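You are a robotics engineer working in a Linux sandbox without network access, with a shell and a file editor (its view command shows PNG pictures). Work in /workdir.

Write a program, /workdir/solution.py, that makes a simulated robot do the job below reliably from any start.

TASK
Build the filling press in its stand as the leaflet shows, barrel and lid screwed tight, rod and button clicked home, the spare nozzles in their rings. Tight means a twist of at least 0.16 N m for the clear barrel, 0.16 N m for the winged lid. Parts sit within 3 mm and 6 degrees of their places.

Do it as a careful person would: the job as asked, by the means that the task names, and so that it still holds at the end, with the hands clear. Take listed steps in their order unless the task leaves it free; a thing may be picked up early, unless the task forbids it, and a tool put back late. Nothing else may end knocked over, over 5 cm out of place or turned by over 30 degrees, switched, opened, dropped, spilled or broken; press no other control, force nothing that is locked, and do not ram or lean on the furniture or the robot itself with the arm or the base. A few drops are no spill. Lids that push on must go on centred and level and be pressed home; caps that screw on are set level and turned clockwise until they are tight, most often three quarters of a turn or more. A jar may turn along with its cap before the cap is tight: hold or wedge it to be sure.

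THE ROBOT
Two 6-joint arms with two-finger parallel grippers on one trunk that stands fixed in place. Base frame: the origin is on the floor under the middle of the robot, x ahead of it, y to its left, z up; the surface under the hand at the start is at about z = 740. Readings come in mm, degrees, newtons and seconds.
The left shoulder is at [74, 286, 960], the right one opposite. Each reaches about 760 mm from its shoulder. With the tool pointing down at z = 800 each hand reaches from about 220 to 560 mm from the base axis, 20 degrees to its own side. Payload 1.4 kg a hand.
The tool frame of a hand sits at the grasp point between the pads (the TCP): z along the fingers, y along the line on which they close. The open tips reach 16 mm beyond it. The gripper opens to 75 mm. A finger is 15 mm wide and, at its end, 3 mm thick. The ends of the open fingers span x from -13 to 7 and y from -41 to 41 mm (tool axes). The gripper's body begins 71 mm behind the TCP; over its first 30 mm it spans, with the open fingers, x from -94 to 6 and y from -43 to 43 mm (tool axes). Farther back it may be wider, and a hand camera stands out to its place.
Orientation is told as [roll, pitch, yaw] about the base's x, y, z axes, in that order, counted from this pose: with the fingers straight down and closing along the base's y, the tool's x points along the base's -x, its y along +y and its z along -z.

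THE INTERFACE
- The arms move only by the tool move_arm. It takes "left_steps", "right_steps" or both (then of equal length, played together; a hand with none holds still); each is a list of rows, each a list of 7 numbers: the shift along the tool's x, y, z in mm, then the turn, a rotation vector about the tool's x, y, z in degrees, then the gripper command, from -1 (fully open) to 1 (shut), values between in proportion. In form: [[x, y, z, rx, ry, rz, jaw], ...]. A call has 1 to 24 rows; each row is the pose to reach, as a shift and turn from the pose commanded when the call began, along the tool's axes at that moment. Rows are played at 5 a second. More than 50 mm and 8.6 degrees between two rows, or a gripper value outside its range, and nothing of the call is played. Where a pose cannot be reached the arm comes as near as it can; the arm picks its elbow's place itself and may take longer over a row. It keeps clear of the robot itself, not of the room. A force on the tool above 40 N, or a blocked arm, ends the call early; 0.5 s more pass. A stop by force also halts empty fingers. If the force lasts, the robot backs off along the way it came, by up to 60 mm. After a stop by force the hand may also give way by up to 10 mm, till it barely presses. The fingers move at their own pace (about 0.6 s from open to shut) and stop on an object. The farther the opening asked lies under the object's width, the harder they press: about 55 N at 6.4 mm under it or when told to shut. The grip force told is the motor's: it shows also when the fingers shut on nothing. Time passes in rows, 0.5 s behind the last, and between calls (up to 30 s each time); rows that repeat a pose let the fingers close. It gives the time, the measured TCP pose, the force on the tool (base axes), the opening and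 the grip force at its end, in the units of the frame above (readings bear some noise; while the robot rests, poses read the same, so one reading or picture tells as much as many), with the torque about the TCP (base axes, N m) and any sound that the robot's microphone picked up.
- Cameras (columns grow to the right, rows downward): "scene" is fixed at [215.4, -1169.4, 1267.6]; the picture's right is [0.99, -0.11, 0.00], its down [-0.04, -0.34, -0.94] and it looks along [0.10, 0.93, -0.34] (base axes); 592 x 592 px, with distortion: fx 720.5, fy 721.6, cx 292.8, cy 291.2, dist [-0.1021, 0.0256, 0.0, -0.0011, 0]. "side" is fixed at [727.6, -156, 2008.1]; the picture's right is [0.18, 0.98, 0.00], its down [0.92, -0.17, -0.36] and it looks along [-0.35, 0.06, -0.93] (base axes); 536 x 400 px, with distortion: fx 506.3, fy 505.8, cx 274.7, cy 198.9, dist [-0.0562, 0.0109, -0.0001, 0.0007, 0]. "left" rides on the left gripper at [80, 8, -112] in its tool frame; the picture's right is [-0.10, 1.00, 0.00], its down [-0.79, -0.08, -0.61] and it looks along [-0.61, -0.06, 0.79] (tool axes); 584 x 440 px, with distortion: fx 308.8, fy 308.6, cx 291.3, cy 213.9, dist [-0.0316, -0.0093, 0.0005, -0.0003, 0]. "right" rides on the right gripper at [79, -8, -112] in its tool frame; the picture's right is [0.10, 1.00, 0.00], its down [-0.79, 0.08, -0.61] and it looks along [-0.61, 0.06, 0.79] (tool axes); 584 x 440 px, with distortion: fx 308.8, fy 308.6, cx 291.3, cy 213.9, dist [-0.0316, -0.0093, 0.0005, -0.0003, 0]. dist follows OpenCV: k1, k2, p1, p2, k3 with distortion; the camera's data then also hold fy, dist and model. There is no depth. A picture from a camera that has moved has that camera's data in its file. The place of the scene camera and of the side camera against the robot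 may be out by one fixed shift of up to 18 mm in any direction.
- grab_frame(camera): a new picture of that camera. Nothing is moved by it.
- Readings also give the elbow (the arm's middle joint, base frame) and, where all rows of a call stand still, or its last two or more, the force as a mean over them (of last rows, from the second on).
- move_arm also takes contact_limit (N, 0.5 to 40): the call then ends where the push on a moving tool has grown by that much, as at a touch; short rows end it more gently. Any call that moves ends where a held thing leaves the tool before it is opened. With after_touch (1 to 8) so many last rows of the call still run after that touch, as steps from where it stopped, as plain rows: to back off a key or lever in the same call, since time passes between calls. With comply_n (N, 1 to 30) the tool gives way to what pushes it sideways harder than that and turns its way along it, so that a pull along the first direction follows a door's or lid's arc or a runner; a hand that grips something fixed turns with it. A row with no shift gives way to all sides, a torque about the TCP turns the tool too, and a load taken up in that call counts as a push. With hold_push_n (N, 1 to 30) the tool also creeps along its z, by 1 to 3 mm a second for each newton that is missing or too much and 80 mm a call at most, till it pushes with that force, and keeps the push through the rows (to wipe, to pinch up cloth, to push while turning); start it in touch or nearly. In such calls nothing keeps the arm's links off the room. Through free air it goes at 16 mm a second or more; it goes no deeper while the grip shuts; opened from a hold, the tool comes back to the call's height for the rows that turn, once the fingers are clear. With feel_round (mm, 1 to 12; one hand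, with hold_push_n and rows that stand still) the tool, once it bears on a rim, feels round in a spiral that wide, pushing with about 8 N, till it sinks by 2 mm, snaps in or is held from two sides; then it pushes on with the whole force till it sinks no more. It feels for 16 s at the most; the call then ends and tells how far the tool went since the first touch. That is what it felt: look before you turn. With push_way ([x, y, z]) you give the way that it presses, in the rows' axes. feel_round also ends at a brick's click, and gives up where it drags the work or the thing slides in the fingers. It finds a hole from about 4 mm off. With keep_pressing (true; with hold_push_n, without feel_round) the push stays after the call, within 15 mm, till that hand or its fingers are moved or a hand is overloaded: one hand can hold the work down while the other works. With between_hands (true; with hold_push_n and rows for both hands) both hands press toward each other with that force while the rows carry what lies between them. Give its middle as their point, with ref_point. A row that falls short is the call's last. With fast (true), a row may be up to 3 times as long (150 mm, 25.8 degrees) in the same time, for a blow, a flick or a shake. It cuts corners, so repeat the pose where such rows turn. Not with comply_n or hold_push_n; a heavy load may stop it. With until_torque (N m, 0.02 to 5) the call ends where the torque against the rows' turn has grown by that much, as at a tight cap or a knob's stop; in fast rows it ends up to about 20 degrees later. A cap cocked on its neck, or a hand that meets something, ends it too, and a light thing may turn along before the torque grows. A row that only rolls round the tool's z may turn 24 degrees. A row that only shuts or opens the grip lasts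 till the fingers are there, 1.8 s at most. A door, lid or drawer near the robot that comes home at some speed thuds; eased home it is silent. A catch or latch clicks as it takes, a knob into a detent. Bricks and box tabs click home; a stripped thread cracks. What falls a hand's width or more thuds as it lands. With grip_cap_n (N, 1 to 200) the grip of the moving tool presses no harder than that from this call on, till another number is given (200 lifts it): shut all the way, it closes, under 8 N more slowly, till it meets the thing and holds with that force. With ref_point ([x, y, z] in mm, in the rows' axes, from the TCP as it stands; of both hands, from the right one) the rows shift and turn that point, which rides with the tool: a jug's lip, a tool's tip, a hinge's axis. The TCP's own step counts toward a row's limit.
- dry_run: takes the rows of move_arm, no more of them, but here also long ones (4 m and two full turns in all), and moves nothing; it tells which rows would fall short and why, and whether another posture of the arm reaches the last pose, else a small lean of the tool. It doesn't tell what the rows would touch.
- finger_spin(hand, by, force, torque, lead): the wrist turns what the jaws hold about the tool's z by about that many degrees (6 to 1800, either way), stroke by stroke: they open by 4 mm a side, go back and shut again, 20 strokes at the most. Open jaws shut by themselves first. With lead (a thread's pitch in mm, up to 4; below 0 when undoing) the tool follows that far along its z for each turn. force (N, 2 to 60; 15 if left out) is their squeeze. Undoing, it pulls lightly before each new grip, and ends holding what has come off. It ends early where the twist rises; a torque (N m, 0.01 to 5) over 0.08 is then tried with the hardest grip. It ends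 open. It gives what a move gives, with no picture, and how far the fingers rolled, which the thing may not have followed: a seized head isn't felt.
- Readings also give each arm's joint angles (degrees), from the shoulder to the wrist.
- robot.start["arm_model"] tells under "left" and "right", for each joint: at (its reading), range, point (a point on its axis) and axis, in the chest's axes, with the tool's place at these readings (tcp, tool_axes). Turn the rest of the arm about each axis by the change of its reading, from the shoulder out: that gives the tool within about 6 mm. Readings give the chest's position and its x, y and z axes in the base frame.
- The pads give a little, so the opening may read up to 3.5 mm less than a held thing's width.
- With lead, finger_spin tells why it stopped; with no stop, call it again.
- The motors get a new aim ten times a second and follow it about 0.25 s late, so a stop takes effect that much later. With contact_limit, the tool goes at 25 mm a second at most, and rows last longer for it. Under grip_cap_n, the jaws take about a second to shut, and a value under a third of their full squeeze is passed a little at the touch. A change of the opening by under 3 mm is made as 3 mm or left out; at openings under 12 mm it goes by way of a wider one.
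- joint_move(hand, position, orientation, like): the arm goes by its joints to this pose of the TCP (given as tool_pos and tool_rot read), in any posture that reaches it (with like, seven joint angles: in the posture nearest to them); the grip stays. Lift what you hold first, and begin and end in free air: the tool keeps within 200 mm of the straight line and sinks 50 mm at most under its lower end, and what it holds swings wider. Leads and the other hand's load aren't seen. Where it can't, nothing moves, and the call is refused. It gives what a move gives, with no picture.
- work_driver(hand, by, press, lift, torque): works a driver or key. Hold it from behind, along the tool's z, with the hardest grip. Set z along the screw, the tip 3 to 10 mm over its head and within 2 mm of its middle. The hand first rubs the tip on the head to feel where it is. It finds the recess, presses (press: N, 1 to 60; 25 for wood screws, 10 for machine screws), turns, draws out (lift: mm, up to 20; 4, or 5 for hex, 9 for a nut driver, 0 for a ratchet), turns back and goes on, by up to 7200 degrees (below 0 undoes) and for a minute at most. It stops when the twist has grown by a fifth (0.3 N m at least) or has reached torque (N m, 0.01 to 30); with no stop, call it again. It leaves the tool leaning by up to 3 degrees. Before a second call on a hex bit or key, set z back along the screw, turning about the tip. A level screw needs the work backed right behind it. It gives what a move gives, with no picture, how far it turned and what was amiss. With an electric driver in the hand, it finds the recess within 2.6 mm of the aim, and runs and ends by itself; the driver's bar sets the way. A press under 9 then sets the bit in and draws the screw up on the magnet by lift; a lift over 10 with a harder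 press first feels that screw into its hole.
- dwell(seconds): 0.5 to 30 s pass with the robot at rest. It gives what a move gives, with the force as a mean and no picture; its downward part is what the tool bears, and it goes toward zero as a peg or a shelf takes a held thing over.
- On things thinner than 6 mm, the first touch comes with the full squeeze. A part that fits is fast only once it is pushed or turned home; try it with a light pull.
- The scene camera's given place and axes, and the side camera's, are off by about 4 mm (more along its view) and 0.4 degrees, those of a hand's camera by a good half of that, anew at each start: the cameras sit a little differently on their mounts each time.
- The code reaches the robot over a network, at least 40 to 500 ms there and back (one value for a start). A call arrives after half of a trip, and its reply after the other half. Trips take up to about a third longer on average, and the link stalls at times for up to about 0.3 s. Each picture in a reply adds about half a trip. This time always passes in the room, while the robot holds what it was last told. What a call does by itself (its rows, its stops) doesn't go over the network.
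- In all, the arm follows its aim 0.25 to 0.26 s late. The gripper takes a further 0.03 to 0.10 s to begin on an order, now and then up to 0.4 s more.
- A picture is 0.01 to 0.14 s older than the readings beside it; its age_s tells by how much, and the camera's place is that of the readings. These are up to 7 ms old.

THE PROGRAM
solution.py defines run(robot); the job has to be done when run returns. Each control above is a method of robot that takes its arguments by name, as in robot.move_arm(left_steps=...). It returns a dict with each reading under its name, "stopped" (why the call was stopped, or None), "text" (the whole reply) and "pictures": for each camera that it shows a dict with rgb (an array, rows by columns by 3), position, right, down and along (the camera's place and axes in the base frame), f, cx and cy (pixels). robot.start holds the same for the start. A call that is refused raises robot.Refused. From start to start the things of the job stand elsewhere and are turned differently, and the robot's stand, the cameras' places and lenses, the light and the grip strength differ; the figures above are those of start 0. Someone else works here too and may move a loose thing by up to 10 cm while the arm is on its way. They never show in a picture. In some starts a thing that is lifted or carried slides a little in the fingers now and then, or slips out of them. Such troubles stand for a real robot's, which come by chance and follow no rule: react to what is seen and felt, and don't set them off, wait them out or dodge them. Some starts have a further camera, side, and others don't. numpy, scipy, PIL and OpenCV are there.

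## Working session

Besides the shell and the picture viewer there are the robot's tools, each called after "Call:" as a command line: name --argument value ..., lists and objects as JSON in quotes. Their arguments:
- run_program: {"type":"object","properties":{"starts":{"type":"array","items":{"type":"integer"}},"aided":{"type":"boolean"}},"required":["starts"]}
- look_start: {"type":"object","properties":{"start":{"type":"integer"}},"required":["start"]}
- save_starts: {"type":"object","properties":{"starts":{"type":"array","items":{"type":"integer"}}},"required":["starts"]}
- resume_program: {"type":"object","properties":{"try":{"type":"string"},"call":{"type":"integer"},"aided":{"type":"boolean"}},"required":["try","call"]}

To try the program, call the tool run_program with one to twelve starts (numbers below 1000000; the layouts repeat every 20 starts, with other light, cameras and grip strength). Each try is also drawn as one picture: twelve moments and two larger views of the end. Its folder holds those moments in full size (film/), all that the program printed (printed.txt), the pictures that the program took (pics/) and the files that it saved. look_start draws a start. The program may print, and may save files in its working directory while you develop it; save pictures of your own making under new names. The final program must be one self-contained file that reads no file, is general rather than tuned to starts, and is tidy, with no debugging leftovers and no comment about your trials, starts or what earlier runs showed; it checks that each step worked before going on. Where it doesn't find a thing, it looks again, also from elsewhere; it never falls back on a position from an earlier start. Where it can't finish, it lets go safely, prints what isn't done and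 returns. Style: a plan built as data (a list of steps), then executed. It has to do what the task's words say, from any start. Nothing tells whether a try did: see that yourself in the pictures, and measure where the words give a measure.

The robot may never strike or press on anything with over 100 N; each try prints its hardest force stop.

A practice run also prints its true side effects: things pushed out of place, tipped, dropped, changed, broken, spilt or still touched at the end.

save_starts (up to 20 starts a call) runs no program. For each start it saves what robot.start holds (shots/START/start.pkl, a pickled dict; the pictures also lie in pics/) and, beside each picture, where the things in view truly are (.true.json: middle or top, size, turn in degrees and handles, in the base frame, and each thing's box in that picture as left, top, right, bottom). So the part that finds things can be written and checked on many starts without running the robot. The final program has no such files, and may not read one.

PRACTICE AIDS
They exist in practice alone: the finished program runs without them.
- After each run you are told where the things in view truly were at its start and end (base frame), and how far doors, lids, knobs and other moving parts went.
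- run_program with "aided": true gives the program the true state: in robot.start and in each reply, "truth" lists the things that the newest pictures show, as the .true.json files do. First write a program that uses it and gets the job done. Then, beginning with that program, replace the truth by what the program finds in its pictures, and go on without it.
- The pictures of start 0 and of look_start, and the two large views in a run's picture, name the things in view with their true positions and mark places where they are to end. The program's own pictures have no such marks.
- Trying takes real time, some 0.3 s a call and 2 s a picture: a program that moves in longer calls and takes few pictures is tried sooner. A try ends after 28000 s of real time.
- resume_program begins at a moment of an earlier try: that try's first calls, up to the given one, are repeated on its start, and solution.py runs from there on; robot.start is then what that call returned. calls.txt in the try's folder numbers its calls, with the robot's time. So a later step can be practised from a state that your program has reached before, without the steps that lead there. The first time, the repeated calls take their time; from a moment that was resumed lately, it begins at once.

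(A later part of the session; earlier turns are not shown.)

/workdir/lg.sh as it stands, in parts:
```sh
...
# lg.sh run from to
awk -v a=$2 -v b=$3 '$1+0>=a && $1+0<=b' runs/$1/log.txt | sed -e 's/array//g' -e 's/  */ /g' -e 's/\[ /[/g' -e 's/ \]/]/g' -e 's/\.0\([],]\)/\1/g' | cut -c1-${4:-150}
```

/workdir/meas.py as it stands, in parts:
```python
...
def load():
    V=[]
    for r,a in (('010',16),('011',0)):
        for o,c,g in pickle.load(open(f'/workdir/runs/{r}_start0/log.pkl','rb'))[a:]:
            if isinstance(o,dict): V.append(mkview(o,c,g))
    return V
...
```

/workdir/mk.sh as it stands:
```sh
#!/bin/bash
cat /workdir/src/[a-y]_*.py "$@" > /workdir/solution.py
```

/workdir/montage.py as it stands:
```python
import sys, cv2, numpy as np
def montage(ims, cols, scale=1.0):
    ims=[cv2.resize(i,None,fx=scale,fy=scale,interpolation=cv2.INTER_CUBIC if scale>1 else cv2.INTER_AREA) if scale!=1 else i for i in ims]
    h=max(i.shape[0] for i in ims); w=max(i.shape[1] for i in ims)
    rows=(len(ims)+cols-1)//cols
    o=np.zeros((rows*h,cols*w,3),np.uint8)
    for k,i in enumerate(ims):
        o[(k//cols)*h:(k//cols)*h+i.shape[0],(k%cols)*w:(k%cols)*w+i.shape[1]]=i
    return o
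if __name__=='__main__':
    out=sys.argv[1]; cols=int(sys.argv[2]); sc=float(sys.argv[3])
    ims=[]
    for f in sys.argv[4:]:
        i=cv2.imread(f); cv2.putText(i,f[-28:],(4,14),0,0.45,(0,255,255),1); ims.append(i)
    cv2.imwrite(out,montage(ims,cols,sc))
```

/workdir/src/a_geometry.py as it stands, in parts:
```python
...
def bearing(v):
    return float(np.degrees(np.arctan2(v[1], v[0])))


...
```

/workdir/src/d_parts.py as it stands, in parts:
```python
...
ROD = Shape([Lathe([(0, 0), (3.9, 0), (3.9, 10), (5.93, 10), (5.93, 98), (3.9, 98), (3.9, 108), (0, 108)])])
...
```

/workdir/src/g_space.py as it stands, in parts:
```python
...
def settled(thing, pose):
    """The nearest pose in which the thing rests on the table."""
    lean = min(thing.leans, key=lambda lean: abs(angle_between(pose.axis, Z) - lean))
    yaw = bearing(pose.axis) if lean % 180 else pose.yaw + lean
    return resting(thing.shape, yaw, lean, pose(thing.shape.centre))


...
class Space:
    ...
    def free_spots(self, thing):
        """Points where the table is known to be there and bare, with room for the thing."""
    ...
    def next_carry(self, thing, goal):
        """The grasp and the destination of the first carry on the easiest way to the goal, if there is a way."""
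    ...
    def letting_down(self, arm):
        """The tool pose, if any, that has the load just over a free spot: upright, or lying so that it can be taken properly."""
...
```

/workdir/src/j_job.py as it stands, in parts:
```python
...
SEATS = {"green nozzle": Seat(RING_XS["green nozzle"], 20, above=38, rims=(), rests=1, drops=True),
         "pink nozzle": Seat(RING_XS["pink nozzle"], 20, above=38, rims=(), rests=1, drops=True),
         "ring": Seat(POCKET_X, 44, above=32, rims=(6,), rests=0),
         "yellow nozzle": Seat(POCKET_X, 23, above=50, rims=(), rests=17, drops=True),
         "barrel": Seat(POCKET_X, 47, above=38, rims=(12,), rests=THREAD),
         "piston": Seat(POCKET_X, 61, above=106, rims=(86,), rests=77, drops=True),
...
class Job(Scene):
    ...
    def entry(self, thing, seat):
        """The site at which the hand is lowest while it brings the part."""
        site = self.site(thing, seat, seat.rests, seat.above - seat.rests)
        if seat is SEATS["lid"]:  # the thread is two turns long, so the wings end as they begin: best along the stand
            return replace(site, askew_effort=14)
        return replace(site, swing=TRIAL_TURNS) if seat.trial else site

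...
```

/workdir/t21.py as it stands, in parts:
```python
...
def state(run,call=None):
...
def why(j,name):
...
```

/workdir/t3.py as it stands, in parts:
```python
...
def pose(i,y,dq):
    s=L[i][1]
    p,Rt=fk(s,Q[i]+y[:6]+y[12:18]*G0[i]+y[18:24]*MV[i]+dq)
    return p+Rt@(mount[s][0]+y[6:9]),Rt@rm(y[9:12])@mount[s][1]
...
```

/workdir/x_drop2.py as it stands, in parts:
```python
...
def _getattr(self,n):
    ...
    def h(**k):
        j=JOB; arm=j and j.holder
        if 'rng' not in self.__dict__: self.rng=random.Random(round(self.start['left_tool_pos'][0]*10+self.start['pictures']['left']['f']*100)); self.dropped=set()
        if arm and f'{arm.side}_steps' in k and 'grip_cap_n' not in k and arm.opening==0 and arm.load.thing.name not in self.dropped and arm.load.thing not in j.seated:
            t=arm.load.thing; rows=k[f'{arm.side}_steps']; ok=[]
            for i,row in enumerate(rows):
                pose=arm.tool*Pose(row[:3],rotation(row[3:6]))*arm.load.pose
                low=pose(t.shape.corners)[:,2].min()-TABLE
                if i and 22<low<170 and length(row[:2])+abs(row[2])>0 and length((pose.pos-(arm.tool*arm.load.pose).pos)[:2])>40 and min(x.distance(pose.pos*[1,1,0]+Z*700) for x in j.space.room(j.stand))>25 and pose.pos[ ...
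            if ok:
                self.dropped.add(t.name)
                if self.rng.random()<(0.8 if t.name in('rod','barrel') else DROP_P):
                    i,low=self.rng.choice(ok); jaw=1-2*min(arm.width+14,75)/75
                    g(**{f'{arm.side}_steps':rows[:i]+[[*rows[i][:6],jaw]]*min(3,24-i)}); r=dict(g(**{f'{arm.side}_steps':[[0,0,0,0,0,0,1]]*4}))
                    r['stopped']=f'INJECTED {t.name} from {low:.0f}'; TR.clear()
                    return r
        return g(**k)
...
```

```bash
cd /workdir && cat dev.py | head -20; cat > t65.py <<'EOF'
from t21 import *
import time
for c in (831,943,1089):
    j=state('061_start72',c); t=j.things['rod']; print(c,t.pose(t.shape.centre),bearing(t.pose.axis))
    why(j,'rod')
    g,d=j.space.next_carry(t,j.entry(t,SEATS['rod'])); print(g and (g.arm.side), d and d.pose.pos)
    t.top_known=False
    g,d=j.space.next_carry(t,j.entry(t,SEATS['rod'])); print(g and (g.arm.side), d and d.pose.pos)
    print(j.space.free_spots(t))
j=state('061_start72',841); t0=time.time(); arm=j.holder; tool=j.space.letting_down(arm); p=tool*arm.load.pose; print(p(ROD.centre),bearing(p.axis),time.time()-t0)
EOF
python3 t65.py
```

```text
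import glob,pickle,os,sys
_src=''.join(open(f).read() for f in sorted(glob.glob('/workdir/src/[a-y]_*.py')))
exec(compile(_src,'sol','exec'))
from montage import montage
np.set_printoptions(linewidth=200,suppress=True,precision=2)
def overlay(view,items,scale=3,pad=25,flip=True,gamma=0.7,crop=True):
    pts=[view.project(p(shown_edges(s,p,view,[i for i in items if i[0] is not s or i[1] is not p])[:,:3])) for s,p in items]
    a=np.concatenate(pts) if crop else np.zeros((0,2))
    if len(a): lo=np.maximum(a.min(0)-pad,0).astype(int); hi=np.minimum(a.max(0)+pad,view.size).astype(int)
    else: lo=np.zeros(2,int); hi=view.size
    im=view.rgb[lo[1]:hi[1],lo[0]:hi[0],::-1]; im=(255*(im/255.)**gamma).astype(np.uint8)
    im=cv2.resize(im,None,fx=scale,fy=scale,interpolation=cv2.INTER_CUBIC)
    for k,P in enumerate(pts):
        for u in P:
            c=tuple(np.round(((u-lo)+.5)*scale-.5).astype(int).tolist()); cv2.circle(im,c,1 if scale>=3 else 0,[(255,0,0),(255,255,0),(255,0,255),(0,255,255)][k%4],-1)
    return cv2.rotate(im,cv2.ROTATE_180) if flip else im
def fitto(im,w,h):
    s=min(w/im.shape[1],h/im.shape[0]); return cv2.resize(im,None,fx=s,fy=s,interpolation=cv2.INTER_AREA)
831 [ 300.13 -174.5   746.05] -179.87893786244015
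rod [ 300.13 -174.5   746.05] 90
  left 80 spare True play 20 reach 14 best gap 0.1 tilt 90 spin 180
  left 80 spare True play 10 reach 14 best gap 0.1 tilt 90 spin 180
  left 80 spare False play 20 reach 14 best gap 0.1 tilt 90 spin 180
  left 80 spare False play 10 reach 14 best gap 0.1 tilt 90 spin 180
  right 80 spare True play 20 reach 3 best gap -36.8 tilt -75 spin 0
  right 80 spare True play 10 reach 3 best gap -36.8 tilt -75 spin 0
  right 80 spare False play 20 reach 3 best gap -36.8 tilt -75 spin 0
  right 80 spare False play 10 reach 3 best gap -36.8 tilt -75 spin 0
None None
right [488.26  92.29 814.2 ]
[(array([ 300., -175.,  740.]), np.float64(113.98053000000002)), (array([ 400., -200.,  740.]), np.float64(109.27609)), (array([ 275., -125.,  740.]), np.float64(100.87295999999998)), (array([250., -50., 740.]), np.float64(82.0)), (array([ 450., -150.,  740.]), np.float64(80.17232000000004)), (array([400., 300., 740.]), np.float64(74.87405000000001)), (array([ 350., -150.,  740.]), np.float64(69.10933999999996)), (array([375.,  75., 740.]), np.float64(68.72165999999999)), (array([475., -25., 740.]), np.float64(61.71782000000005)), (array([ 475., -100.,  740.]), np.float64(59.890820000000055)), (array([225., 275., 740.]), np.float64(57.0)), (array([300., -75., 740.]), np.float64(53.83022)), (array([275.,   0., 740.]), np.float64(53.580870000000004)), (array([350., 275., 740.]), np.float64(50.46351)), (array([375., 150., 740.]), np.float64(49.88690999999994)), (array([400.,  25., 740.]), np.float64(49.344130000000064)), (array([450., 275., 740.]), np.float64(44.9443)), (array([250., 225., 740.]), np.float64(39.94159000000002)), (array([ 400., -125.,  740.]), np.float64(34.36234)), (array([325.,  25., 740.]), np.float64(32.88065999999998)), (array([400., 200., 740.]),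 np.float64(32.215439999999944)), (array([500.,  25., 740.]), np.float64(29.431199999999997)), (array([425., -75., 740.]), np.float64(26.171220000000005))]
943 [ 299.39 -174.57  746.05] -149.54948298027696
rod [ 299.39 -174.57  746.05] 90
  right 80 spare True play 20 reach 2 best gap -18.1 tilt -75 spin 180
  right 80 spare True play 10 reach 2 best gap -18.1 tilt -75 spin 180
  right 80 spare False play 20 reach 2 best gap -18.1 tilt -75 spin 180
  right 80 spare False play 10 reach 2 best gap -18.1 tilt -75 spin 180
None None
right [488.26  92.29 814.2 ]
[(array([ 300., -175.,  740.]), np.float64(113.98053000000002)), (array([ 400., -200.,  740.]), np.float64(109.27609)), (array([ 275., -125.,  740.]), np.float64(100.87295999999998)), (array([250., -50., 740.]), np.float64(82.0)), (array([ 450., -150.,  740.]), np.float64(80.17232000000004)), (array([400., 300., 740.]), np.float64(74.87405000000001)), (array([ 350., -150.,  740.]), np.float64(69.10933999999996)), (array([375.,  75., 740.]), np.float64(68.72165999999999)), (array([475., -25., 740.]), np.float64(61.71782000000005)), (array([ 475., -100.,  740.]), np.float64(59.890820000000055)), (array([225., 275., 740.]), np.float64(57.0)), (array([300., -75., 740.]), np.float64(53.83022)), (array([275.,   0., 740.]), np.float64(53.580870000000004)), (array([350., 275., 740.]), np.float64(50.46351)), (array([375., 150., 740.]), np.float64(49.88690999999994)), (array([400.,  25., 740.]), np.float64(49.344130000000064)), (array([450., 275., 740.]), np.float64(44.9443)), (array([250., 225., 740.]), np.float64(39.94159000000002)), (array([ 400., -125.,  740.]), np.float64(34.36234)), (array([325.,  25., 740.]), np.float64(32.88065999999998)), (array([400., 200., 740.]), np.float64(32.215439999999944)), (array([500.,  25.,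 740.]), np.float64(29.431199999999997)), (array([425., -75., 740.]), np.float64(26.171220000000005))]
1089 [ 297.63 -197.76  746.05] -149.07531075735753
rod [ 297.63 -197.76  746.05] 90
  right 80 spare True play 20 reach 2 best gap -19.3 tilt -75 spin 0
  right 80 spare True play 10 reach 2 best gap -19.3 tilt -75 spin 0
  right 80 spare False play 20 reach 2 best gap -19.3 tilt -75 spin 0
  right 80 spare False play 10 reach 2 best gap -19.3 tilt -75 spin 0
None None
right [488.26  92.29 814.2 ]
[(array([ 300., -200.,  740.]), np.float64(125.50285999999997)), (array([ 400., -200.,  740.]), np.float64(109.27609)), (array([ 275., -150.,  740.]), np.float64(107.0)), (array([ 350., -175.,  740.]), np.float64(88.01758999999997)), (array([250., -50., 740.]), np.float64(82.0)), (array([ 450., -150.,  740.]), np.float64(80.17232000000004)), (array([400., 300., 740.]), np.float64(74.87405000000001)), (array([375.,  75., 740.]), np.float64(68.72165999999999)), (array([ 300., -100.,  740.]), np.float64(65.60621)), (array([475., -25., 740.]), np.float64(61.71782000000005)), (array([ 475., -100.,  740.]), np.float64(59.890820000000055)), (array([225., 275., 740.]), np.float64(57.0)), (array([275.,   0., 740.]), np.float64(53.580870000000004)), (array([350., 275., 740.]), np.float64(50.46351)), (array([375., 150., 740.]), np.float64(49.88690999999994)), (array([400.,  25., 740.]), np.float64(49.344130000000064)), (array([450., 275., 740.]), np.float64(44.9443)), (array([250., 225., 740.]), np.float64(39.94159000000002)), (array([ 400., -125.,  740.]), np.float64(34.36234)), (array([325.,  25., 740.]), np.float64(32.88065999999998)), (array([400., 200., 740.]), np.float64(32.215439999999944)), (array([500.,  25., 740.]), np.float64(29.431199999999997)), (array([425., -75., 740.]), np.float64(26.171220000000005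)), (array([325., -50., 740.]), np.float64(24.538720000000012))]Traceback (most recent call last):
  File "/workdir/t65.py", line 10, in <module>
    j=state('061_start72',841); t0=time.time(); arm=j.holder; tool=j.space.letting_down(arm); p=tool*arm.load.pose; print(p(ROD.centre),bearing(p.axis),time.time()-t0)
                                                                   ~~~~~~~~~~~~~~~~~~~~^^^^^
  File "sol", line 1334, in letting_down
AttributeError: 'NoneType' object has no attribute 'load'
```

```bash
cd /workdir && cat > t65.py <<'EOF'
from t21 import *
import time
for c in (844,954,1101):
    j=state('061_start72',c); t0=time.time(); arm=j.holder; tool=j.space.letting_down(arm); p=tool*arm.load.pose; print(p(ROD.centre),bearing(p.axis),time.time()-t0)
    t=arm.load.thing; t.pose=settled(t,p); arm.load=None
    g,d=j.space.next_carry(t,j.entry(t,SEATS['rod'])); print(g and (g.arm.side), d and d.pose.pos)
EOF
python3 t65.py
sed -e "s/(0.8 if t.name in('rod','barrel') else DROP_P)/(1 if t.name=='rod' else 0)/" x_drop2.py > x_drop3.py; ./mk.sh x_job.py x_drop3.py
```

```text
[ 400.   -200.    748.06] -149.82321323246833 0.4335451126098633
right [ 393.42 -146.4   746.05]
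[ 400.   -200.    748.21] -149.40262843825263 0.4315004348754883
right [ 393.42 -146.4   746.05]
[ 400.   -200.    748.22] -149.16027723540205 0.42589592933654785
right [276.33 -51.47 746.05]
```

Call:
run_program --starts '[49,50,51,52,54,56,57]' --aided true

```text
start 49: the program ran to its end; ended at 1752 s after 909 calls; force stops 0; side effects: none; picture: runs/062_start49/film.png
truly, at the start (base frame, mm): press stand middle [495.0, 94.0, 765.0], turned -84.0 degrees; nozzle ring middle [427.0, 377.0, 747.0], turned -95.0 degrees; pink nozzle middle [204.0, 29.0, 759.0], turned -59.0 degrees; yellow nozzle middle [439.0, 251.0, 759.0], turned 65.0 degrees; green nozzle middle [218.0, 189.0, 759.0], turned 84.0 degrees; piston middle [226.0, 126.0, 751.0], turned -153.0 degrees; clear barrel middle [532.0, -97.0, 760.0], turned 5.0 degrees; plunger rod middle [300.0, 151.0, 798.0], turned -88.0 degrees; winged lid middle [371.0, -129.0, 751.0], turned 65.0 degrees; thumb button middle [373.0, 21.0, 752.0], turned 73.0 degrees; drying block middle [297.0, 217.0, 756.0], turned -88.0 degrees; green felt pen middle [347.0, 514.0, 758.0], turned -90.0 degrees; leaflet middle [729.0, 127.0, 873.0], turned -95.0 degrees; pen rest middle [347.0, 509.0, 749.0], turned -90.0 degrees
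truly, at the end (base frame, mm): press stand middle [494.0, 94.0, 765.0], turned -85.0 degrees; nozzle ring middle [490.0, 134.0, 791.0], turned -147.0 degrees; pink nozzle middle [500.0, 34.0, 779.0], turned 171.0 degrees; yellow nozzle middle [490.0, 134.0, 782.0], turned 47.0 degrees; green nozzle middle [496.0, 76.0, 779.0], turned 121.0 degrees; piston middle [490.0, 134.0, 812.0], turned -170.0 degrees; clear barrel middle [490.0, 134.0, 837.0], turned -81.0 degrees; plunger rod middle [302.0, 18.0, 746.0], turned 41.0 degrees; winged lid middle [342.0, -120.0, 751.0], turned 75.0 degrees; thumb button middle [319.0, -22.0, 752.0], turned 64.0 degrees; green felt pen middle [347.0, 514.0, 758.0], turned -90.0 degrees; crank handle middle [247.0, 560.0, 756.0], turned -90.0 degrees; pen rest middle [347.0, 509.0, 749.0], turned -90.0 degrees; thumb nut middle [422.0, 520.0, 747.0], turned -90.0 degrees; rubber chuck middle [247.0, 625.0, 750.0], turned -90.0 degrees; small wheel middle [327.0, 625.0, 754.0], turned -90.0 degrees
barrel: the left arm did not get there: out of reach
rod: the left arm did not get there: INJECTED rod from 132
rod: the rod is nowhere to be seen
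rod: the rod is nowhere to be seen
CRASH SystemExit('same trouble again')
calls 909 real 1154 cpu 148 MB 468

start 50: the program ran to its end; ended at 1883 s after 1165 calls; force stops 0; side effects: none; picture: runs/062_start50/film.png
truly, at the start (base frame, mm): press stand middle [531.0, 39.0, 765.0], turned -86.0 degrees; nozzle ring middle [587.0, 298.0, 747.0], turned 51.0 degrees; pink nozzle middle [351.0, 48.0, 759.0], turned -86.0 degrees; yellow nozzle middle [423.0, 222.0, 759.0], turned -130.0 degrees; green nozzle middle [427.0, 72.0, 759.0], turned -26.0 degrees; piston middle [642.0, -173.0, 751.0], turned -58.0 degrees; clear barrel middle [512.0, -134.0, 760.0], turned 81.0 degrees; plunger rod middle [354.0, 144.0, 798.0], turned -94.0 degrees; winged lid middle [379.0, -122.0, 751.0], turned -132.0 degrees; thumb button middle [624.0, 83.0, 752.0], turned 87.0 degrees; crank handle middle [347.0, 510.0, 756.0], turned -90.0 degrees; rubber chuck middle [347.0, 575.0, 750.0], turned -90.0 degrees; green felt pen middle [447.0, 464.0, 758.0], turned -90.0 degrees; pen rest middle [447.0, 459.0, 749.0], turned -90.0 degrees; small wheel middle [427.0, 575.0, 754.0], turned -90.0 degrees; drying block middle [358.0, 210.0, 756.0], turned -94.0 degrees
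truly, at the end (base frame, mm): press stand middle [530.0, 40.0, 765.0], turned -87.0 degrees; nozzle ring middle [528.0, 80.0, 791.0], turned -30.0 degrees; pink nozzle middle [533.0, -21.0, 779.0], turned -86.0 degrees; yellow nozzle middle [528.0, 80.0, 782.0], turned -138.0 degrees; green nozzle middle [530.0, 20.0, 779.0], turned -37.0 degrees; piston middle [528.0, 80.0, 812.0], turned -35.0 degrees; clear barrel middle [528.0, 80.0, 837.0], turned -148.0 degrees; plunger rod middle [528.0, 80.0, 867.0], turned -16.0 degrees; winged lid middle [528.0, 80.0, 888.0], turned -87.0 degrees; thumb button middle [528.0, 80.0, 924.0], turned 120.0 degrees; rubber chuck middle [347.0, 575.0, 750.0], turned -90.0 degrees; green felt pen middle [447.0, 464.0, 758.0], turned -90.0 degrees; pen rest middle [447.0, 459.0, 749.0], turned -90.0 degrees; small wheel middle [427.0, 575.0, 754.0], turned -90.0 degrees; drying block middle [357.0, 210.0, 756.0], turned -94.0 degrees; thumb nut middle [522.0, 470.0, 747.0], turned -90.0 degrees
piston: the fingers missed the piston
rod: the left arm did not get there: INJECTED rod from 104
The filling press is built.
calls 1165 real 1236 cpu 164 MB 467

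start 51: the program ran to its end; ended at 1225 s after 838 calls; force stops 0; side effects: none; picture: runs/062_start51/film.png
truly, at the start (base frame, mm): press stand middle [608.0, 73.0, 765.0], turned -93.0 degrees; nozzle ring middle [537.0, -185.0, 747.0], turned -171.0 degrees; pink nozzle middle [446.0, 233.0, 759.0], turned 155.0 degrees; yellow nozzle middle [379.0, -144.0, 759.0], turned -1.0 degrees; green nozzle middle [437.0, 312.0, 759.0], turned 161.0 degrees; piston middle [649.0, -73.0, 751.0], turned 84.0 degrees; clear barrel middle [505.0, -65.0, 760.0], turned -170.0 degrees; plunger rod middle [362.0, 138.0, 798.0], turned -92.0 degrees; winged lid middle [444.0, 55.0, 751.0], turned 154.0 degrees; thumb button middle [354.0, 34.0, 752.0], turned 90.0 degrees; drying block middle [365.0, 204.0, 756.0], turned -92.0 degrees; green felt pen middle [447.0, 464.0, 758.0], turned -90.0 degrees; pen rest middle [447.0, 459.0, 749.0], turned -90.0 degrees; crank handle middle [347.0, 510.0, 756.0], turned -90.0 degrees; thumb nut middle [522.0, 470.0, 747.0], turned -90.0 degrees; purple pen holder middle [590.0, 465.0, 782.0], turned -90.0 degrees
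truly, at the end (base frame, mm): press stand middle [606.0, 74.0, 765.0], turned -94.0 degrees; nozzle ring middle [609.0, 114.0, 791.0], turned 148.0 degrees; pink nozzle middle [602.0, 14.0, 779.0], turned 120.0 degrees; yellow nozzle middle [610.0, 113.0, 782.0], turned 43.0 degrees; green nozzle middle [604.0, 55.0, 779.0], turned 98.0 degrees; piston middle [610.0, 114.0, 812.0], turned 133.0 degrees; clear barrel middle [609.0, 114.0, 837.0], turned -23.0 degrees; plunger rod middle [449.0, 112.0, 746.0], turned -103.0 degrees; winged lid middle [483.0, -70.0, 751.0], turned 84.0 degrees; thumb button middle [354.0, 34.0, 752.0], turned 90.0 degrees; crank handle middle [347.0, 510.0, 756.0], turned -90.0 degrees; rubber chuck middle [347.0, 575.0, 750.0], turned -90.0 degrees; green felt pen middle [447.0, 464.0, 758.0], turned -90.0 degrees; pen rest middle [447.0, 459.0, 749.0], turned -90.0 degrees; small wheel middle [427.0, 575.0, 754.0], turned -90.0 degrees; thumb nut middle [522.0, 470.0, 747.0], turned -90.0 degrees
rod: the left arm did not get there: INJECTED rod from 100
rod: the rod is nowhere to be seen
rod: the rod is nowhere to be seen
CRASH SystemExit('same trouble again')
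calls 838 real 883 cpu 148 MB 473

start 52: the program ran to its end; ended at 999 s after 619 calls; force stops 0; side effects: none; picture: runs/062_start52/film.png
truly, at the start (base frame, mm): press stand middle [474.0, 155.0, 765.0], turned 99.0 degrees; nozzle ring middle [404.0, -3.0, 747.0], turned -180.0 degrees; pink nozzle middle [477.0, 315.0, 759.0], turned 123.0 degrees; yellow nozzle middle [204.0, 314.0, 759.0], turned 15.0 degrees; green nozzle middle [476.0, 25.0, 759.0], turned 12.0 degrees; piston middle [290.0, 2.0, 751.0], turned 128.0 degrees; clear barrel middle [422.0, -139.0, 760.0], turned 109.0 degrees; plunger rod middle [272.0, 90.0, 798.0], turned -101.0 degrees; winged lid middle [309.0, -156.0, 751.0], turned -137.0 degrees; thumb button middle [285.0, 338.0, 752.0], turned -11.0 degrees; drying block middle [285.0, 155.0, 756.0], turned -101.0 degrees; green felt pen middle [347.0, 464.0, 758.0], turned -90.0 degrees; leaflet middle [676.0, 68.0, 873.0], turned -88.0 degrees; pen rest middle [347.0, 459.0, 749.0], turned -90.0 degrees; thumb nut middle [422.0, 470.0, 747.0], turned -90.0 degrees; purple pen holder middle [490.0, 465.0, 782.0], turned -90.0 degrees
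truly, at the end (base frame, mm): press stand middle [474.0, 155.0, 765.0], turned 99.0 degrees; nozzle ring middle [480.0, 116.0, 791.0], turned 162.0 degrees; pink nozzle middle [464.0, 215.0, 779.0], turned 37.0 degrees; yellow nozzle middle [481.0, 115.0, 782.0], turned -121.0 degrees; green nozzle middle [470.0, 174.0, 779.0], turned 33.0 degrees; piston middle [481.0, 116.0, 812.0], turned 173.0 degrees; clear barrel middle [480.0, 116.0, 837.0], turned -98.0 degrees; plunger rod middle [425.0, 43.0, 746.0], turned 84.0 degrees; winged lid middle [445.0, -4.0, 751.0], turned -58.0 degrees; thumb button middle [285.0, 338.0, 752.0], turned -11.0 degrees; crank handle middle [247.0, 510.0, 756.0], turned -90.0 degrees; green felt pen middle [347.0, 464.0, 758.0], turned -90.0 degrees; pen rest middle [347.0, 459.0, 749.0], turned -90.0 degrees; rubber chuck middle [247.0, 575.0, 750.0], turned -90.0 degrees; small wheel middle [327.0, 575.0, 754.0], turned -90.0 degrees; thumb nut middle [422.0, 470.0, 747.0], turned -90.0 degrees
rod: the left arm did not get there: INJECTED rod from 151
rod: the rod is nowhere to be seen
rod: the rod is nowhere to be seen
CRASH SystemExit('same trouble again')
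calls 619 real 746 cpu 127 MB 457

start 54: the program ran to its end; ended at 1692 s after 920 calls; force stops 0; side effects: none; picture: runs/062_start54/film.png
truly, at the start (base frame, mm): press stand middle [529.0, -6.0, 765.0], turned 89.0 degrees; nozzle ring middle [531.0, 152.0, 747.0], turned -128.0 degrees; pink nozzle middle [312.0, 2.0, 759.0], turned 171.0 degrees; yellow nozzle middle [483.0, 302.0, 759.0], turned 21.0 degrees; green nozzle middle [482.0, 244.0, 759.0], turned 88.0 degrees; piston middle [423.0, 25.0, 751.0], turned 27.0 degrees; clear barrel middle [254.0, -114.0, 760.0], turned -162.0 degrees; plunger rod middle [317.0, 120.0, 798.0], turned -92.0 degrees; winged lid middle [566.0, -193.0, 751.0], turned 27.0 degrees; thumb button middle [440.0, -103.0, 752.0], turned -85.0 degrees; drying block middle [319.0, 186.0, 756.0], turned -92.0 degrees
truly, at the end (base frame, mm): press stand middle [529.0, -6.0, 765.0], turned 89.0 degrees; nozzle ring middle [528.0, -46.0, 791.0], turned -151.0 degrees; pink nozzle middle [529.0, 54.0, 779.0], turned 171.0 degrees; yellow nozzle middle [528.0, -46.0, 782.0], turned -65.0 degrees; green nozzle middle [529.0, 13.0, 779.0], turned 46.0 degrees; piston middle [529.0, -46.0, 812.0], turned 9.0 degrees; clear barrel middle [528.0, -46.0, 837.0], turned -148.0 degrees; plunger rod middle [288.0, -96.0, 746.0], turned 164.0 degrees; winged lid middle [487.0, -195.0, 751.0], turned 5.0 degrees; thumb button middle [440.0, -103.0, 752.0], turned -85.0 degrees; drying block middle [319.0, 186.0, 756.0], turned -92.0 degrees; crank handle middle [297.0, 510.0, 756.0], turned -90.0 degrees; green felt pen middle [397.0, 464.0, 758.0], turned -90.0 degrees; rubber chuck middle [297.0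, 575.0, 750.0], turned -90.0 degrees; pen rest middle [397.0, 459.0, 749.0], turned -90.0 degrees; small wheel middle [377.0, 575.0, 754.0], turned -90.0 degrees
rod: the right arm did not get there: INJECTED rod from 128
rod: the rod does not click
rod: the rod does not click
rod: the rod does not click
rod: the rod does not click
CRASH SystemExit('same trouble again')
calls 920 real 1086 cpu 147 MB 463

start 56: the program ran to its end; ended at 1364 s after 882 calls; force stops 0; side effects: none; picture: runs/062_start56/film.png
truly, at the start (base frame, mm): press stand middle [473.0, -180.0, 765.0], turned -80.0 degrees; nozzle ring middle [512.0, 10.0, 747.0], turned 123.0 degrees; pink nozzle middle [288.0, -17.0, 759.0], turned -89.0 degrees; yellow nozzle middle [411.0, 208.0, 759.0], turned -24.0 degrees; green nozzle middle [363.0, 320.0, 759.0], turned -22.0 degrees; piston middle [254.0, -98.0, 751.0], turned -153.0 degrees; clear barrel middle [337.0, -127.0, 760.0], turned -121.0 degrees; plunger rod middle [293.0, 59.0, 798.0], turned -96.0 degrees; winged lid middle [201.0, -200.0, 751.0], turned 138.0 degrees; thumb button middle [437.0, 92.0, 752.0], turned 104.0 degrees; drying block middle [300.0, 125.0, 756.0], turned -96.0 degrees; green felt pen middle [347.0, 414.0, 758.0], turned -90.0 degrees; pen rest middle [347.0, 409.0, 749.0], turned -90.0 degrees; thumb nut middle [422.0, 420.0, 747.0], turned -90.0 degrees; purple pen holder middle [490.0, 415.0, 782.0], turned -90.0 degrees; crank handle middle [247.0, 460.0, 756.0], turned -90.0 degrees
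truly, at the end (base frame, mm): press stand middle [472.0, -181.0, 765.0], turned -81.0 degrees; nozzle ring middle [466.0, -141.0, 791.0], turned 157.0 degrees; pink nozzle middle [482.0, -241.0, 779.0], turned -95.0 degrees; yellow nozzle middle [466.0, -141.0, 782.0], turned -67.0 degrees; green nozzle middle [475.0, -199.0, 779.0], turned -147.0 degrees; piston middle [467.0, -142.0, 812.0], turned 141.0 degrees; clear barrel middle [466.0, -141.0, 837.0], turned -83.0 degrees; plunger rod middle [415.0, -41.0, 746.0], turned -134.0 degrees; winged lid middle [335.0, -59.0, 751.0], turned -140.0 degrees; thumb button middle [437.0, 92.0, 752.0], turned 104.0 degrees; crank handle middle [247.0, 460.0, 756.0], turned -90.0 degrees; green felt pen middle [347.0, 414.0, 758.0], turned -90.0 degrees; rubber chuck middle [247.0, 525.0, 750.0], turned -90.0 degrees; pen rest middle [347.0, 409.0, 749.0], turned -90.0 degrees; small wheel middle [327.0, 525.0, 754.0], turned -90.0 degrees; thumb nut middle [422.0, 420.0, 747.0], turned -90.0 degrees
rod: the right arm did not get there: INJECTED rod from 137
rod: the right arm did not get there: out of reach
rod: the right arm did not get there: out of reach
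rod: the right arm did not get there: out of reach
CRASH SystemExit('same trouble again')
calls 882 real 939 cpu 129 MB 459

start 57: the program ran to its end; ended at 2307 s after 1135 calls; force stops 0; side effects: none; picture: runs/062_start57/film.png
truly, at the start (base frame, mm): press stand middle [515.0, -19.0, 765.0], turned -90.0 degrees; nozzle ring middle [332.0, -71.0, 747.0], turned -94.0 degrees; pink nozzle middle [227.0, -52.0, 759.0], turned -85.0 degrees; yellow nozzle middle [332.0, 58.0, 759.0], turned -108.0 degrees; green nozzle middle [334.0, 148.0, 759.0], turned -130.0 degrees; piston middle [366.0, -301.0, 751.0], turned -79.0 degrees; clear barrel middle [495.0, -267.0, 760.0], turned 59.0 degrees; plunger rod middle [272.0, -1.0, 798.0], turned -90.0 degrees; winged lid middle [283.0, -169.0, 751.0], turned -97.0 degrees; thumb button middle [357.0, 3.0, 752.0], turned -179.0 degrees; drying block middle [272.0, 65.0, 756.0], turned -90.0 degrees; green felt pen middle [347.0, 364.0, 758.0], turned -90.0 degrees; pen rest middle [347.0, 359.0, 749.0], turned -90.0 degrees; leaflet middle [693.0, -42.0, 873.0], turned -86.0 degrees; crank handle middle [247.0, 410.0, 756.0], turned -90.0 degrees; thumb nut middle [422.0, 370.0, 747.0], turned -90.0 degrees
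truly, at the end (base frame, mm): press stand middle [514.0, -19.0, 765.0], turned -92.0 degrees; nozzle ring middle [515.0, 21.0, 791.0], turned -95.0 degrees; pink nozzle middle [512.0, -79.0, 779.0], turned -118.0 degrees; yellow nozzle middle [515.0, 21.0, 782.0], turned -107.0 degrees; green nozzle middle [513.0, -38.0, 779.0], turned 179.0 degrees; piston middle [515.0, 21.0, 812.0], turned -116.0 degrees; clear barrel middle [515.0, 21.0, 837.0], turned -128.0 degrees; plunger rod middle [515.0, 21.0, 867.0], turned 31.0 degrees; winged lid middle [515.0, 21.0, 888.0], turned -93.0 degrees; thumb button middle [515.0, 21.0, 924.0], turned -165.0 degrees; crank handle middle [247.0, 410.0, 756.0], turned -90.0 degrees; rubber chuck middle [247.0, 475.0, 750.0], turned -90.0 degrees; small wheel middle [327.0, 475.0, 754.0], turned -90.0 degrees; green felt pen middle [347.0, 364.0, 758.0], turned -90.0 degrees; drive wheel middle [302.0, 570.0, 753.0], turned -90.0 degrees; pen rest middle [347.0, 359.0, 749.0], turned -90.0 degrees
rod: the left arm did not get there: INJECTED rod from 164
The filling press is built.
calls 1135 real 1452 cpu 176 MB 456
```

```bash
cd /workdir && for s in 49 51 52 50 57 54 56; do echo == $s; grep -E "find rod|locate rod" runs/062_start$s/log.txt | sed -e 's/array//g' -e 's/  */ /g' | cut -c1-170; done; cat t47.py t61.py
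```

```text
== 49
75 find rod [0.79 0.57 0.55] (([289.84, 147. , 798.02]), 1) ([300.0, 151.0, 798.0], [744.0, 852.0], -88.0, 0) lift 0
732 locate rod 6
732 find rod [0.61 0.27 0.25] None ([302.0, 18.0, 746.0], [738.0, 753.0], 41.0, 90) None
806 locate rod 24
806 find rod [0.39 0.37 0.35] None ([302.0, 18.0, 746.0], [738.0, 753.0], 41.0, 90) None
835 locate rod 6
835 find rod [0.58 0.41 0.29] None ([302.0, 18.0, 746.0], [738.0, 753.0], 41.0, 90) None
909 locate rod 24
909 find rod [0.46 0.33 0.32] None ([302.0, 18.0, 746.0], [738.0, 753.0], 41.0, 90) None
== 51
75 find rod [0.81 0.52 0.39] (([354.38, 136.4 , 798.04]), 1) ([362.0, 138.0, 798.0], [744.0, 852.0], -92.0, 0) lift 0
664 locate rod 6
664 find rod [0.59 0.46 0.44] None ([449.0, 112.0, 746.0], [739.0, 753.0], -103.0, 90) None
737 locate rod 24
737 find rod [0.51 0.38 0.37] None ([449.0, 112.0, 746.0], [739.0, 753.0], -103.0, 90) None
765 locate rod 6
765 find rod [0.59 0.44 0.34] None ([449.0, 112.0, 746.0], [739.0, 753.0], -103.0, 90) None
838 locate rod 24
838 find rod [0.47 0.44 0.41] None ([449.0, 112.0, 746.0], [739.0, 753.0], -103.0, 90) None
== 52
75 find rod [0.86 0.76 0.71] (([279.67, 77.16, 797.33]), 1) ([272.0, 90.0, 798.0], [744.0, 852.0], -101.0, 0) lift 0
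448 locate rod 6
448 find rod [0.6 0.44 0.37] None ([425.0, 43.0, 746.0], [739.0, 753.0], 84.0, 90) None
519 locate rod 23
519 find rod [0.44 0.44 0.43] None ([425.0, 43.0, 746.0], [739.0, 753.0], 84.0, 90) None
548 locate rod 6
548 find rod [0.47 0.47 0.38] None ([425.0, 43.0, 746.0], [739.0, 753.0], 84.0, 90) None
619 locate rod 23
619 find rod [0.5 0.43 0.43] None ([425.0, 43.0, 746.0], [739.0, 753.0], 84.0, 90) None
== 50
75 find rod [0.82 0.53 0.51] (([343.05, 150.32, 797.68]), 0) ([354.0, 144.0, 798.0], [744.0, 852.0], -94.0, 0) lift 0
822 locate rod 6
822 find rod [0.5 0.45 0.35] None ([466.0, 200.0, 746.0], [738.0, 754.0], -89.0, 90) None
896 locate rod 24
896 find rod [0.61 0.37 0.37] (([456.41, 205.19, 746.05]), 90) ([466.0, 200.0, 746.0], [738.0, 754.0], -89.0, 90) lift -3
== 57
75 find rod [0.88 0.79 0.77] (([273.39, 2.61, 797.4 ]), 2) ([272.0, -1.0, 798.0], [744.0, 852.0], -90.0, 0) lift 0
788 locate rod 5
788 find rod [0.57 0.05 0.05] None ([356.0, 72.0, 746.0], [738.0, 754.0], 150.0, 90) None
856 locate rod 22
856 find rod [0.59 0.42 0.38] (([355.11, 75.53, 746.05]), 90) ([356.0, 72.0, 746.0], [738.0, 754.0], 150.0, 90) lift -4
== 54
75 find rod [0.8 0.61 0.58] (([305.8 , 115.27, 798.19]), 1) ([317.0, 120.0, 798.0], [744.0, 852.0], -92.0, 0) lift 0
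451 locate rod 6
451 find rod [0.61 0.46 0.42] None ([264.0, -106.0, 746.0], [738.0, 754.0], -136.0, 90) None
522 locate rod 23
522 find rod [0.61 0.44 0.38] (([ 250. , -108.43, 746.05]), 90) ([264.0, -106.0, 746.0], [738.0, 754.0], -136.0, 90) lift -3
694 locate rod 6
694 find rod [0.4 0.38 0.38] None ([313.0, -44.0, 746.0], [739.0, 753.0], 179.0, 90) None
768 locate rod 24
768 find rod [0.65 0.43 0.4 ] (([299.86, -47.9 , 746.05]), 90) ([313.0, -44.0, 746.0], [739.0, 753.0], 179.0, 90) lift -1
== 56
75 find rod [0.85 0.68 0.64] (([279.71, 65.62, 797.9 ]), 1) ([293.0, 59.0, 798.0], [744.0, 852.0], -96.0, 0) lift 0
635 locate rod 6
635 find rod [0.53 0.38 0.37] None ([415.0, -41.0, 746.0], [738.0, 754.0], -134.0, 90) None
727 locate rod 6
727 find rod [0.54 0.38 0.37] None ([415.0, -41.0, 746.0], [738.0, 754.0], -134.0, 90) None
819 locate rod 6
819 find rod [0.54 0.36 0.36] None ([415.0, -41.0, 746.0], [738.0, 754.0], -134.0, 90) None
from t37 import *
run,c,name=sys.argv[1],int(sys.argv[2]),sys.argv[3].replace('_',' ')
j=state(run,c); V,T=loads(f'runs/{run}/s{c}.pkl'); t=j.things[name]; j.brightness=0; em=EdgeMap(V); tr=np.array(T[name]['centre'],float); print(T[name])
for lean in t.leans:
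    C=em.candidates(t.shape,rest_poses(t,lean),25,(-1,0,1))
    for k,p in enumerate(C):
        m=p(t.shape.centre)
        if length((m-tr)[:2])<35:
            others=[x for x in j.things.values() if x.pose and x is not t and x not in j.seated]
            print(lean,k,m,round(bearing(p.axis)),'agree %.2f'%j.agreement(t,p,V,0.3)[0],'room',round(min(h.distance(m*[1,1,0]+Z*TABLE) for x in others for h in j.space.room(x))),'leaf',[round(h.distance(m*[1,1,0]+Z*TABLE)) for h in j.space.leaflets])
near=best_views(tr,V,6)
cv2.imwrite('v/s.png',np.hstack([crop(v,tr,size=220) for v in near]))
from t37 import *
import dev
def L(*a,**k): print(*a)
class S_:
    def tr(s,n): t=s.T.get(n); return t and (t['centre'],t['yaw'],t['tilt'])
dev.SPY=S_()
for a in sys.argv[1:]:
    run,c,name=a.split(':'); name=name.replace('_',' ')
    j=state(run,int(c)); dev.log=L; V,T=loads(f'runs/{run}/s{c}.pkl'); dev.SPY.T=T; j.brightness=0; t=j.things[name]
    em=EdgeMap(V); t0=time.time(); j.find(t,V,em,(-1,0,1),0.5); t1=time.time()
    P=j.poses_by_colour(t,V); t2=time.time()
    print('    spots',coloured_spots(t.colour,V)[:4,:2].tolist(),'by colour',[round(j.rate(t,p,V,True)[0],2) for p in P],'%.1f %.1f s'%(t1-t0,t2-t1))
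```

```bash
cd /workdir && cat src/c_views.py
```

```text
# ---------------------------------------------------------------- pictures and fitting shapes to them

class View:
    """A hand camera's picture with the readings beside it; blockers are the shapes known to stand in its way."""

    def __init__(self, picture, side, q, camera, blockers):
        self.side, self.q, self.camera, self.blockers = side, q, camera, blockers
        self.jitter = np.zeros(6)  # what the joints were off in this picture alone
        self.rgb = np.ascontiguousarray(picture["rgb"])
        self.size = np.array(self.rgb.shape[1::-1])
        self.focal = np.array([picture["f"], picture.get("fy", picture["f"])], float)
        self.middle = np.array([picture["cx"], picture["cy"]], float)
        self.lens = np.array(picture.get("dist", np.zeros(5)), float)
        self.tone = cv2.GaussianBlur(self.rgb.astype(np.float32), (0, 0), 0.7)
        gx, gy = (cv2.Sobel(self.tone, cv2.CV_32F, *d, scale=1 / 8) for d in ((1, 0), (0, 1)))
        xx, yy, xy = (gx * gx).sum(2), (gy * gy).sum(2), (gx * gy).sum(2)
        light = cv2.GaussianBlur(self.tone.mean(2), (0, 0), 4) + 60
        self.grain = light * max(float(np.percentile(np.sqrt(xx + yy) / light, 35)), 0.003)
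        self.lines = cv2.GaussianBlur(np.dstack([xx - yy, 2 * xy]) / (xx + yy + (4 * self.grain) ** 2)[..., None], (0, 0), 0.8)

    def move_to(self, camera):
        """Takes a better estimate of where the camera was."""
        self.blockers = [(shape, camera * self.camera.inverse * pose) for shape, pose in self.blockers]
        self.camera = camera

    def forget_picture(self):
        self.rgb = self.tone = self.grain = self.lines = None

    def uncovered(self):
        """A mask of the pixels that the hand does not cover."""
        mask = np.ones(self.rgb.shape[:2], np.uint8)
        for shape, pose in self.blockers:
            for solid in shape.solids:
                cv2.fillConvexPoly(mask, cv2.convexHull(self.project(pose(solid.corners)).astype(np.int32)), 0)
        mask[int(self.size[1] * 0.7):] = 0
        return cv2.erode(mask, np.ones((13, 13)))

    def project(self, points):
        """Pixels of points in the base frame; those behind the camera land far outside the picture."""
        p = self.camera.inverse(points)
        depth = np.maximum(p[..., 2], 1e-3)
        x, y = p[..., 0] / depth, p[..., 1] / depth
        k1, k2, p1, p2, k3 = self.lens
        r2 = np.minimum(x * x + y * y, 2.0)
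        gain = 1 + r2 * (k1 + r2 * (k2 + r2 * k3))
        xc, yc = np.clip(x, -2, 2), np.clip(y, -2, 2)
        bent = np.stack([x * gain + 2 * p1 * xc * yc + p2 * (r2 + 2 * xc * xc),
                         y * gain + 2 * p2 * xc * yc + p1 * (r2 + 2 * yc * yc)], -1)
        return np.clip(bent * self.focal + self.middle, -1e4, 1e4)

    def straightened(self, pixels):
        """Pixels as the slopes of their rays in the camera's frame."""
        matrix = np.array([[self.focal[0], 0, self.middle[0]], [0, self.focal[1], self.middle[1]], [0, 0, 1]])
        return cv2.undistortPoints(np.array(pixels, float).reshape(-1, 1, 2), matrix, self.lens).reshape(-1, 2)

    def rays(self, pixels):
        slopes = self.straightened(pixels)
        return unit(np.c_[slopes, np.ones(len(slopes))]) @ self.camera.rot.T

    def shows(self, pixels, border=2):
        return ((pixels >= border) & (pixels <= self.size - 1 - border)).all(-1)

    def sample(self, image, pixels):
        """Values of the image at an array of pixels (rows by columns by 2)."""
        return cv2.remap(image, pixels.astype(np.float32), None, cv2.INTER_LINEAR, borderMode=cv2.BORDER_REPLICATE)

    def trace(self, edges, pose):
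        """Where edges lie in the picture, and their normals there."""
        pixels = self.project(pose(edges[:, :3]))
        along = unit(self.project(pose(edges[:, :3] + 0.2 * edges[:, 3:])) - pixels)
        return pixels, along[:, ::-1] * [1, -1]

    def contrast(self, pixels, normals, offsets):
        """How sharply the colour changes along each normal at each offset, in units of the grain."""
        points = pixels[:, None] + normals[:, None] * offsets[None, :, None]
        across, along = 0.75 * normals[:, None], normals[:, None, ::-1] * [1, -1]
        change = sum(self.sample(self.tone, points + across + k * along) -
                     self.sample(self.tone, points - across + k * along) for k in (-1.2, 0, 1.2))
        return np.linalg.norm(change, axis=2) / (4.5 * self.sample(self.grain, pixels[:, None]))

    def nearest_edges(self, pixels, normals, reach):
        """The offset of the likeliest edge along each normal, and a weight that is 0 where there is none."""
        offsets = np.arange(-np.ceil(reach) - 1, np.ceil(reach) + 1.01, 0.5)
        strength = self.contrast(pixels, normals, offsets)
        left, mid, right = strength[:, :-2], strength[:, 1:-1], strength[:, 2:]
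        merit = np.where((mid >= left) & (mid > right) & (mid > 1.8), mid / (mid + 6), 0)
        best = (merit * np.exp(-(offsets[1:-1] / reach) ** 2)).argmax(1)
        rows = np.arange(len(best))
        a, b, c = left[rows, best], mid[rows, best], right[rows, best]
        offset = offsets[1:-1][best] + 0.25 * np.clip((c - a) / np.maximum(2 * b - a - c, 1e-6), -1, 1)
        return offset, np.minimum(merit[rows, best] * 2, 1)


@dataclass
class Fit:
    pose: Pose
    match: float = 0.0       # share of the visible edges that were found in the pictures
    count: int = 0           # number of visible edge points
    information: np.ndarray = None  # inverse covariance of the pose, from the pictures alone


def shown_edges(shape, pose, view, blockers=()):
    edges = shape.visible_edges(pose, view.camera.pos, [*(b for b in view.blockers if b[0] is not shape), *blockers])
    return edges[view.shows(view.project(pose(edges[:, :3])), 3)]


def shift_scores(shape, pose, view, shifts, blockers=(), most=200):
    """For each shift of the shape, how well its edges line up with those of the picture (up to 1)."""
    edges = shown_edges(shape, pose, view, blockers)
    if len(edges) < 8:
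        return np.zeros(len(shifts))
    edges = edges[np.linspace(0, len(edges) - 1, min(most, len(edges))).astype(int)]
    nx, ny = view.trace(edges, pose)[1].T
    lines = view.sample(view.lines, view.project(pose(edges[:, :3]) + shifts[:, None]))
    return (lines[..., 0] * (nx * nx - ny * ny) + lines[..., 1] * 2 * nx * ny).mean(1)


def grid(radius, step):
    """Points of a level square grid within the radius."""
    steps = np.arange(-np.floor(radius / step), np.floor(radius / step) + 1) * step
    points = np.stack(np.meshgrid(steps, steps, [0]), -1).reshape(-1, 3)
    return points[np.linalg.norm(points, axis=1) <= radius + step / 2]


def fit_shape(shape, pose, views, leeway, axes=np.eye(3), blockers=(), reach=4.0):
    """Moves the shape onto the edges in the views.

    leeway tells how far it may lie from the pose along and about the given axes.
    """
    prior, frame = pose, block_diag(axes, axes)
    stiffness = frame @ np.diag(1 / np.square(leeway)) @ frame.T
    fit, shown = Fit(pose), []
    for k, radius in enumerate(np.r_[np.geomspace(reach, 1.5, 5), 1.5, 1.5]):
        if k in (0, 3):
            shown = [(view, shown_edges(shape, pose, view, blockers)) for view in views]
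            shown = [(view, edges) for view, edges in shown if len(edges) >= 8]
        if not shown:
            return Fit(pose)
        normal, slope, found = stiffness.copy(), stiffness @ pose.step_to(prior), []
        for view, edges in shown:
            pixels, normals = view.trace(edges, pose)
            offset, weight = view.nearest_edges(pixels, normals, radius)
            found.append((weight > 0) & (abs(offset) < 1.0))
            points = pose(edges[:, :3])
            pull = np.stack([((view.project(points + 0.1 * axis) - pixels) * normals).sum(1) * 10 for axis in (X, Y, Z)], 1)
            rows = np.c_[pull, np.radians(np.cross(points - pose.pos, pull))]
            weight = weight / (1 + (offset / (0.4 * radius)) ** 2) / max(1.0, len(edges) / 200)
            normal += rows.T @ (rows * weight[:, None])
            slope += rows.T @ (offset * weight)
        pose = pose.moved(np.linalg.solve(normal, slope))
        found = np.concatenate(found)
        fit = Fit(pose, float(found.mean()), len(found), normal - stiffness)
    return fit


def search_shape(shape, poses, view, leeway, axes=np.eye(3), blockers=()):
    """Slides each of the poses across the picture by up to three times the leeway, and fits the one that lines up best."""
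    spread = axes @ np.diag(np.square(leeway[:3])) @ axes.T
    edges = shown_edges(shape, poses[len(poses) // 2], view, blockers)
    sight = poses[len(poses) // 2](edges[:, :3].mean(0) if len(edges) else shape.centre) - view.camera.pos
    across = np.linalg.svd(sight[None])[2][1:]
    slides = grid(3 * max(leeway[:3]), 1.2 * length(sight) / view.focal[0])[:, :2]
    shifts = slides @ np.linalg.solve(across @ spread @ across.T, across @ spread)
    unlikely = (shifts @ np.linalg.inv(spread) * shifts).sum(1) / 9
    shifts, unlikely = shifts[unlikely <= 1], unlikely[unlikely <= 1]
    best, score = poses[0], -np.inf
    for pose in poses:
        scores = shift_scores(shape, pose, view, shifts, blockers) - 0.06 * unlikely
        if scores.max() > score:
            best, score = pose.shifted(shifts[scores.argmax()]), scores.max()
    return fit_shape(shape, best, [view], leeway, axes, blockers, reach=2.5)
```

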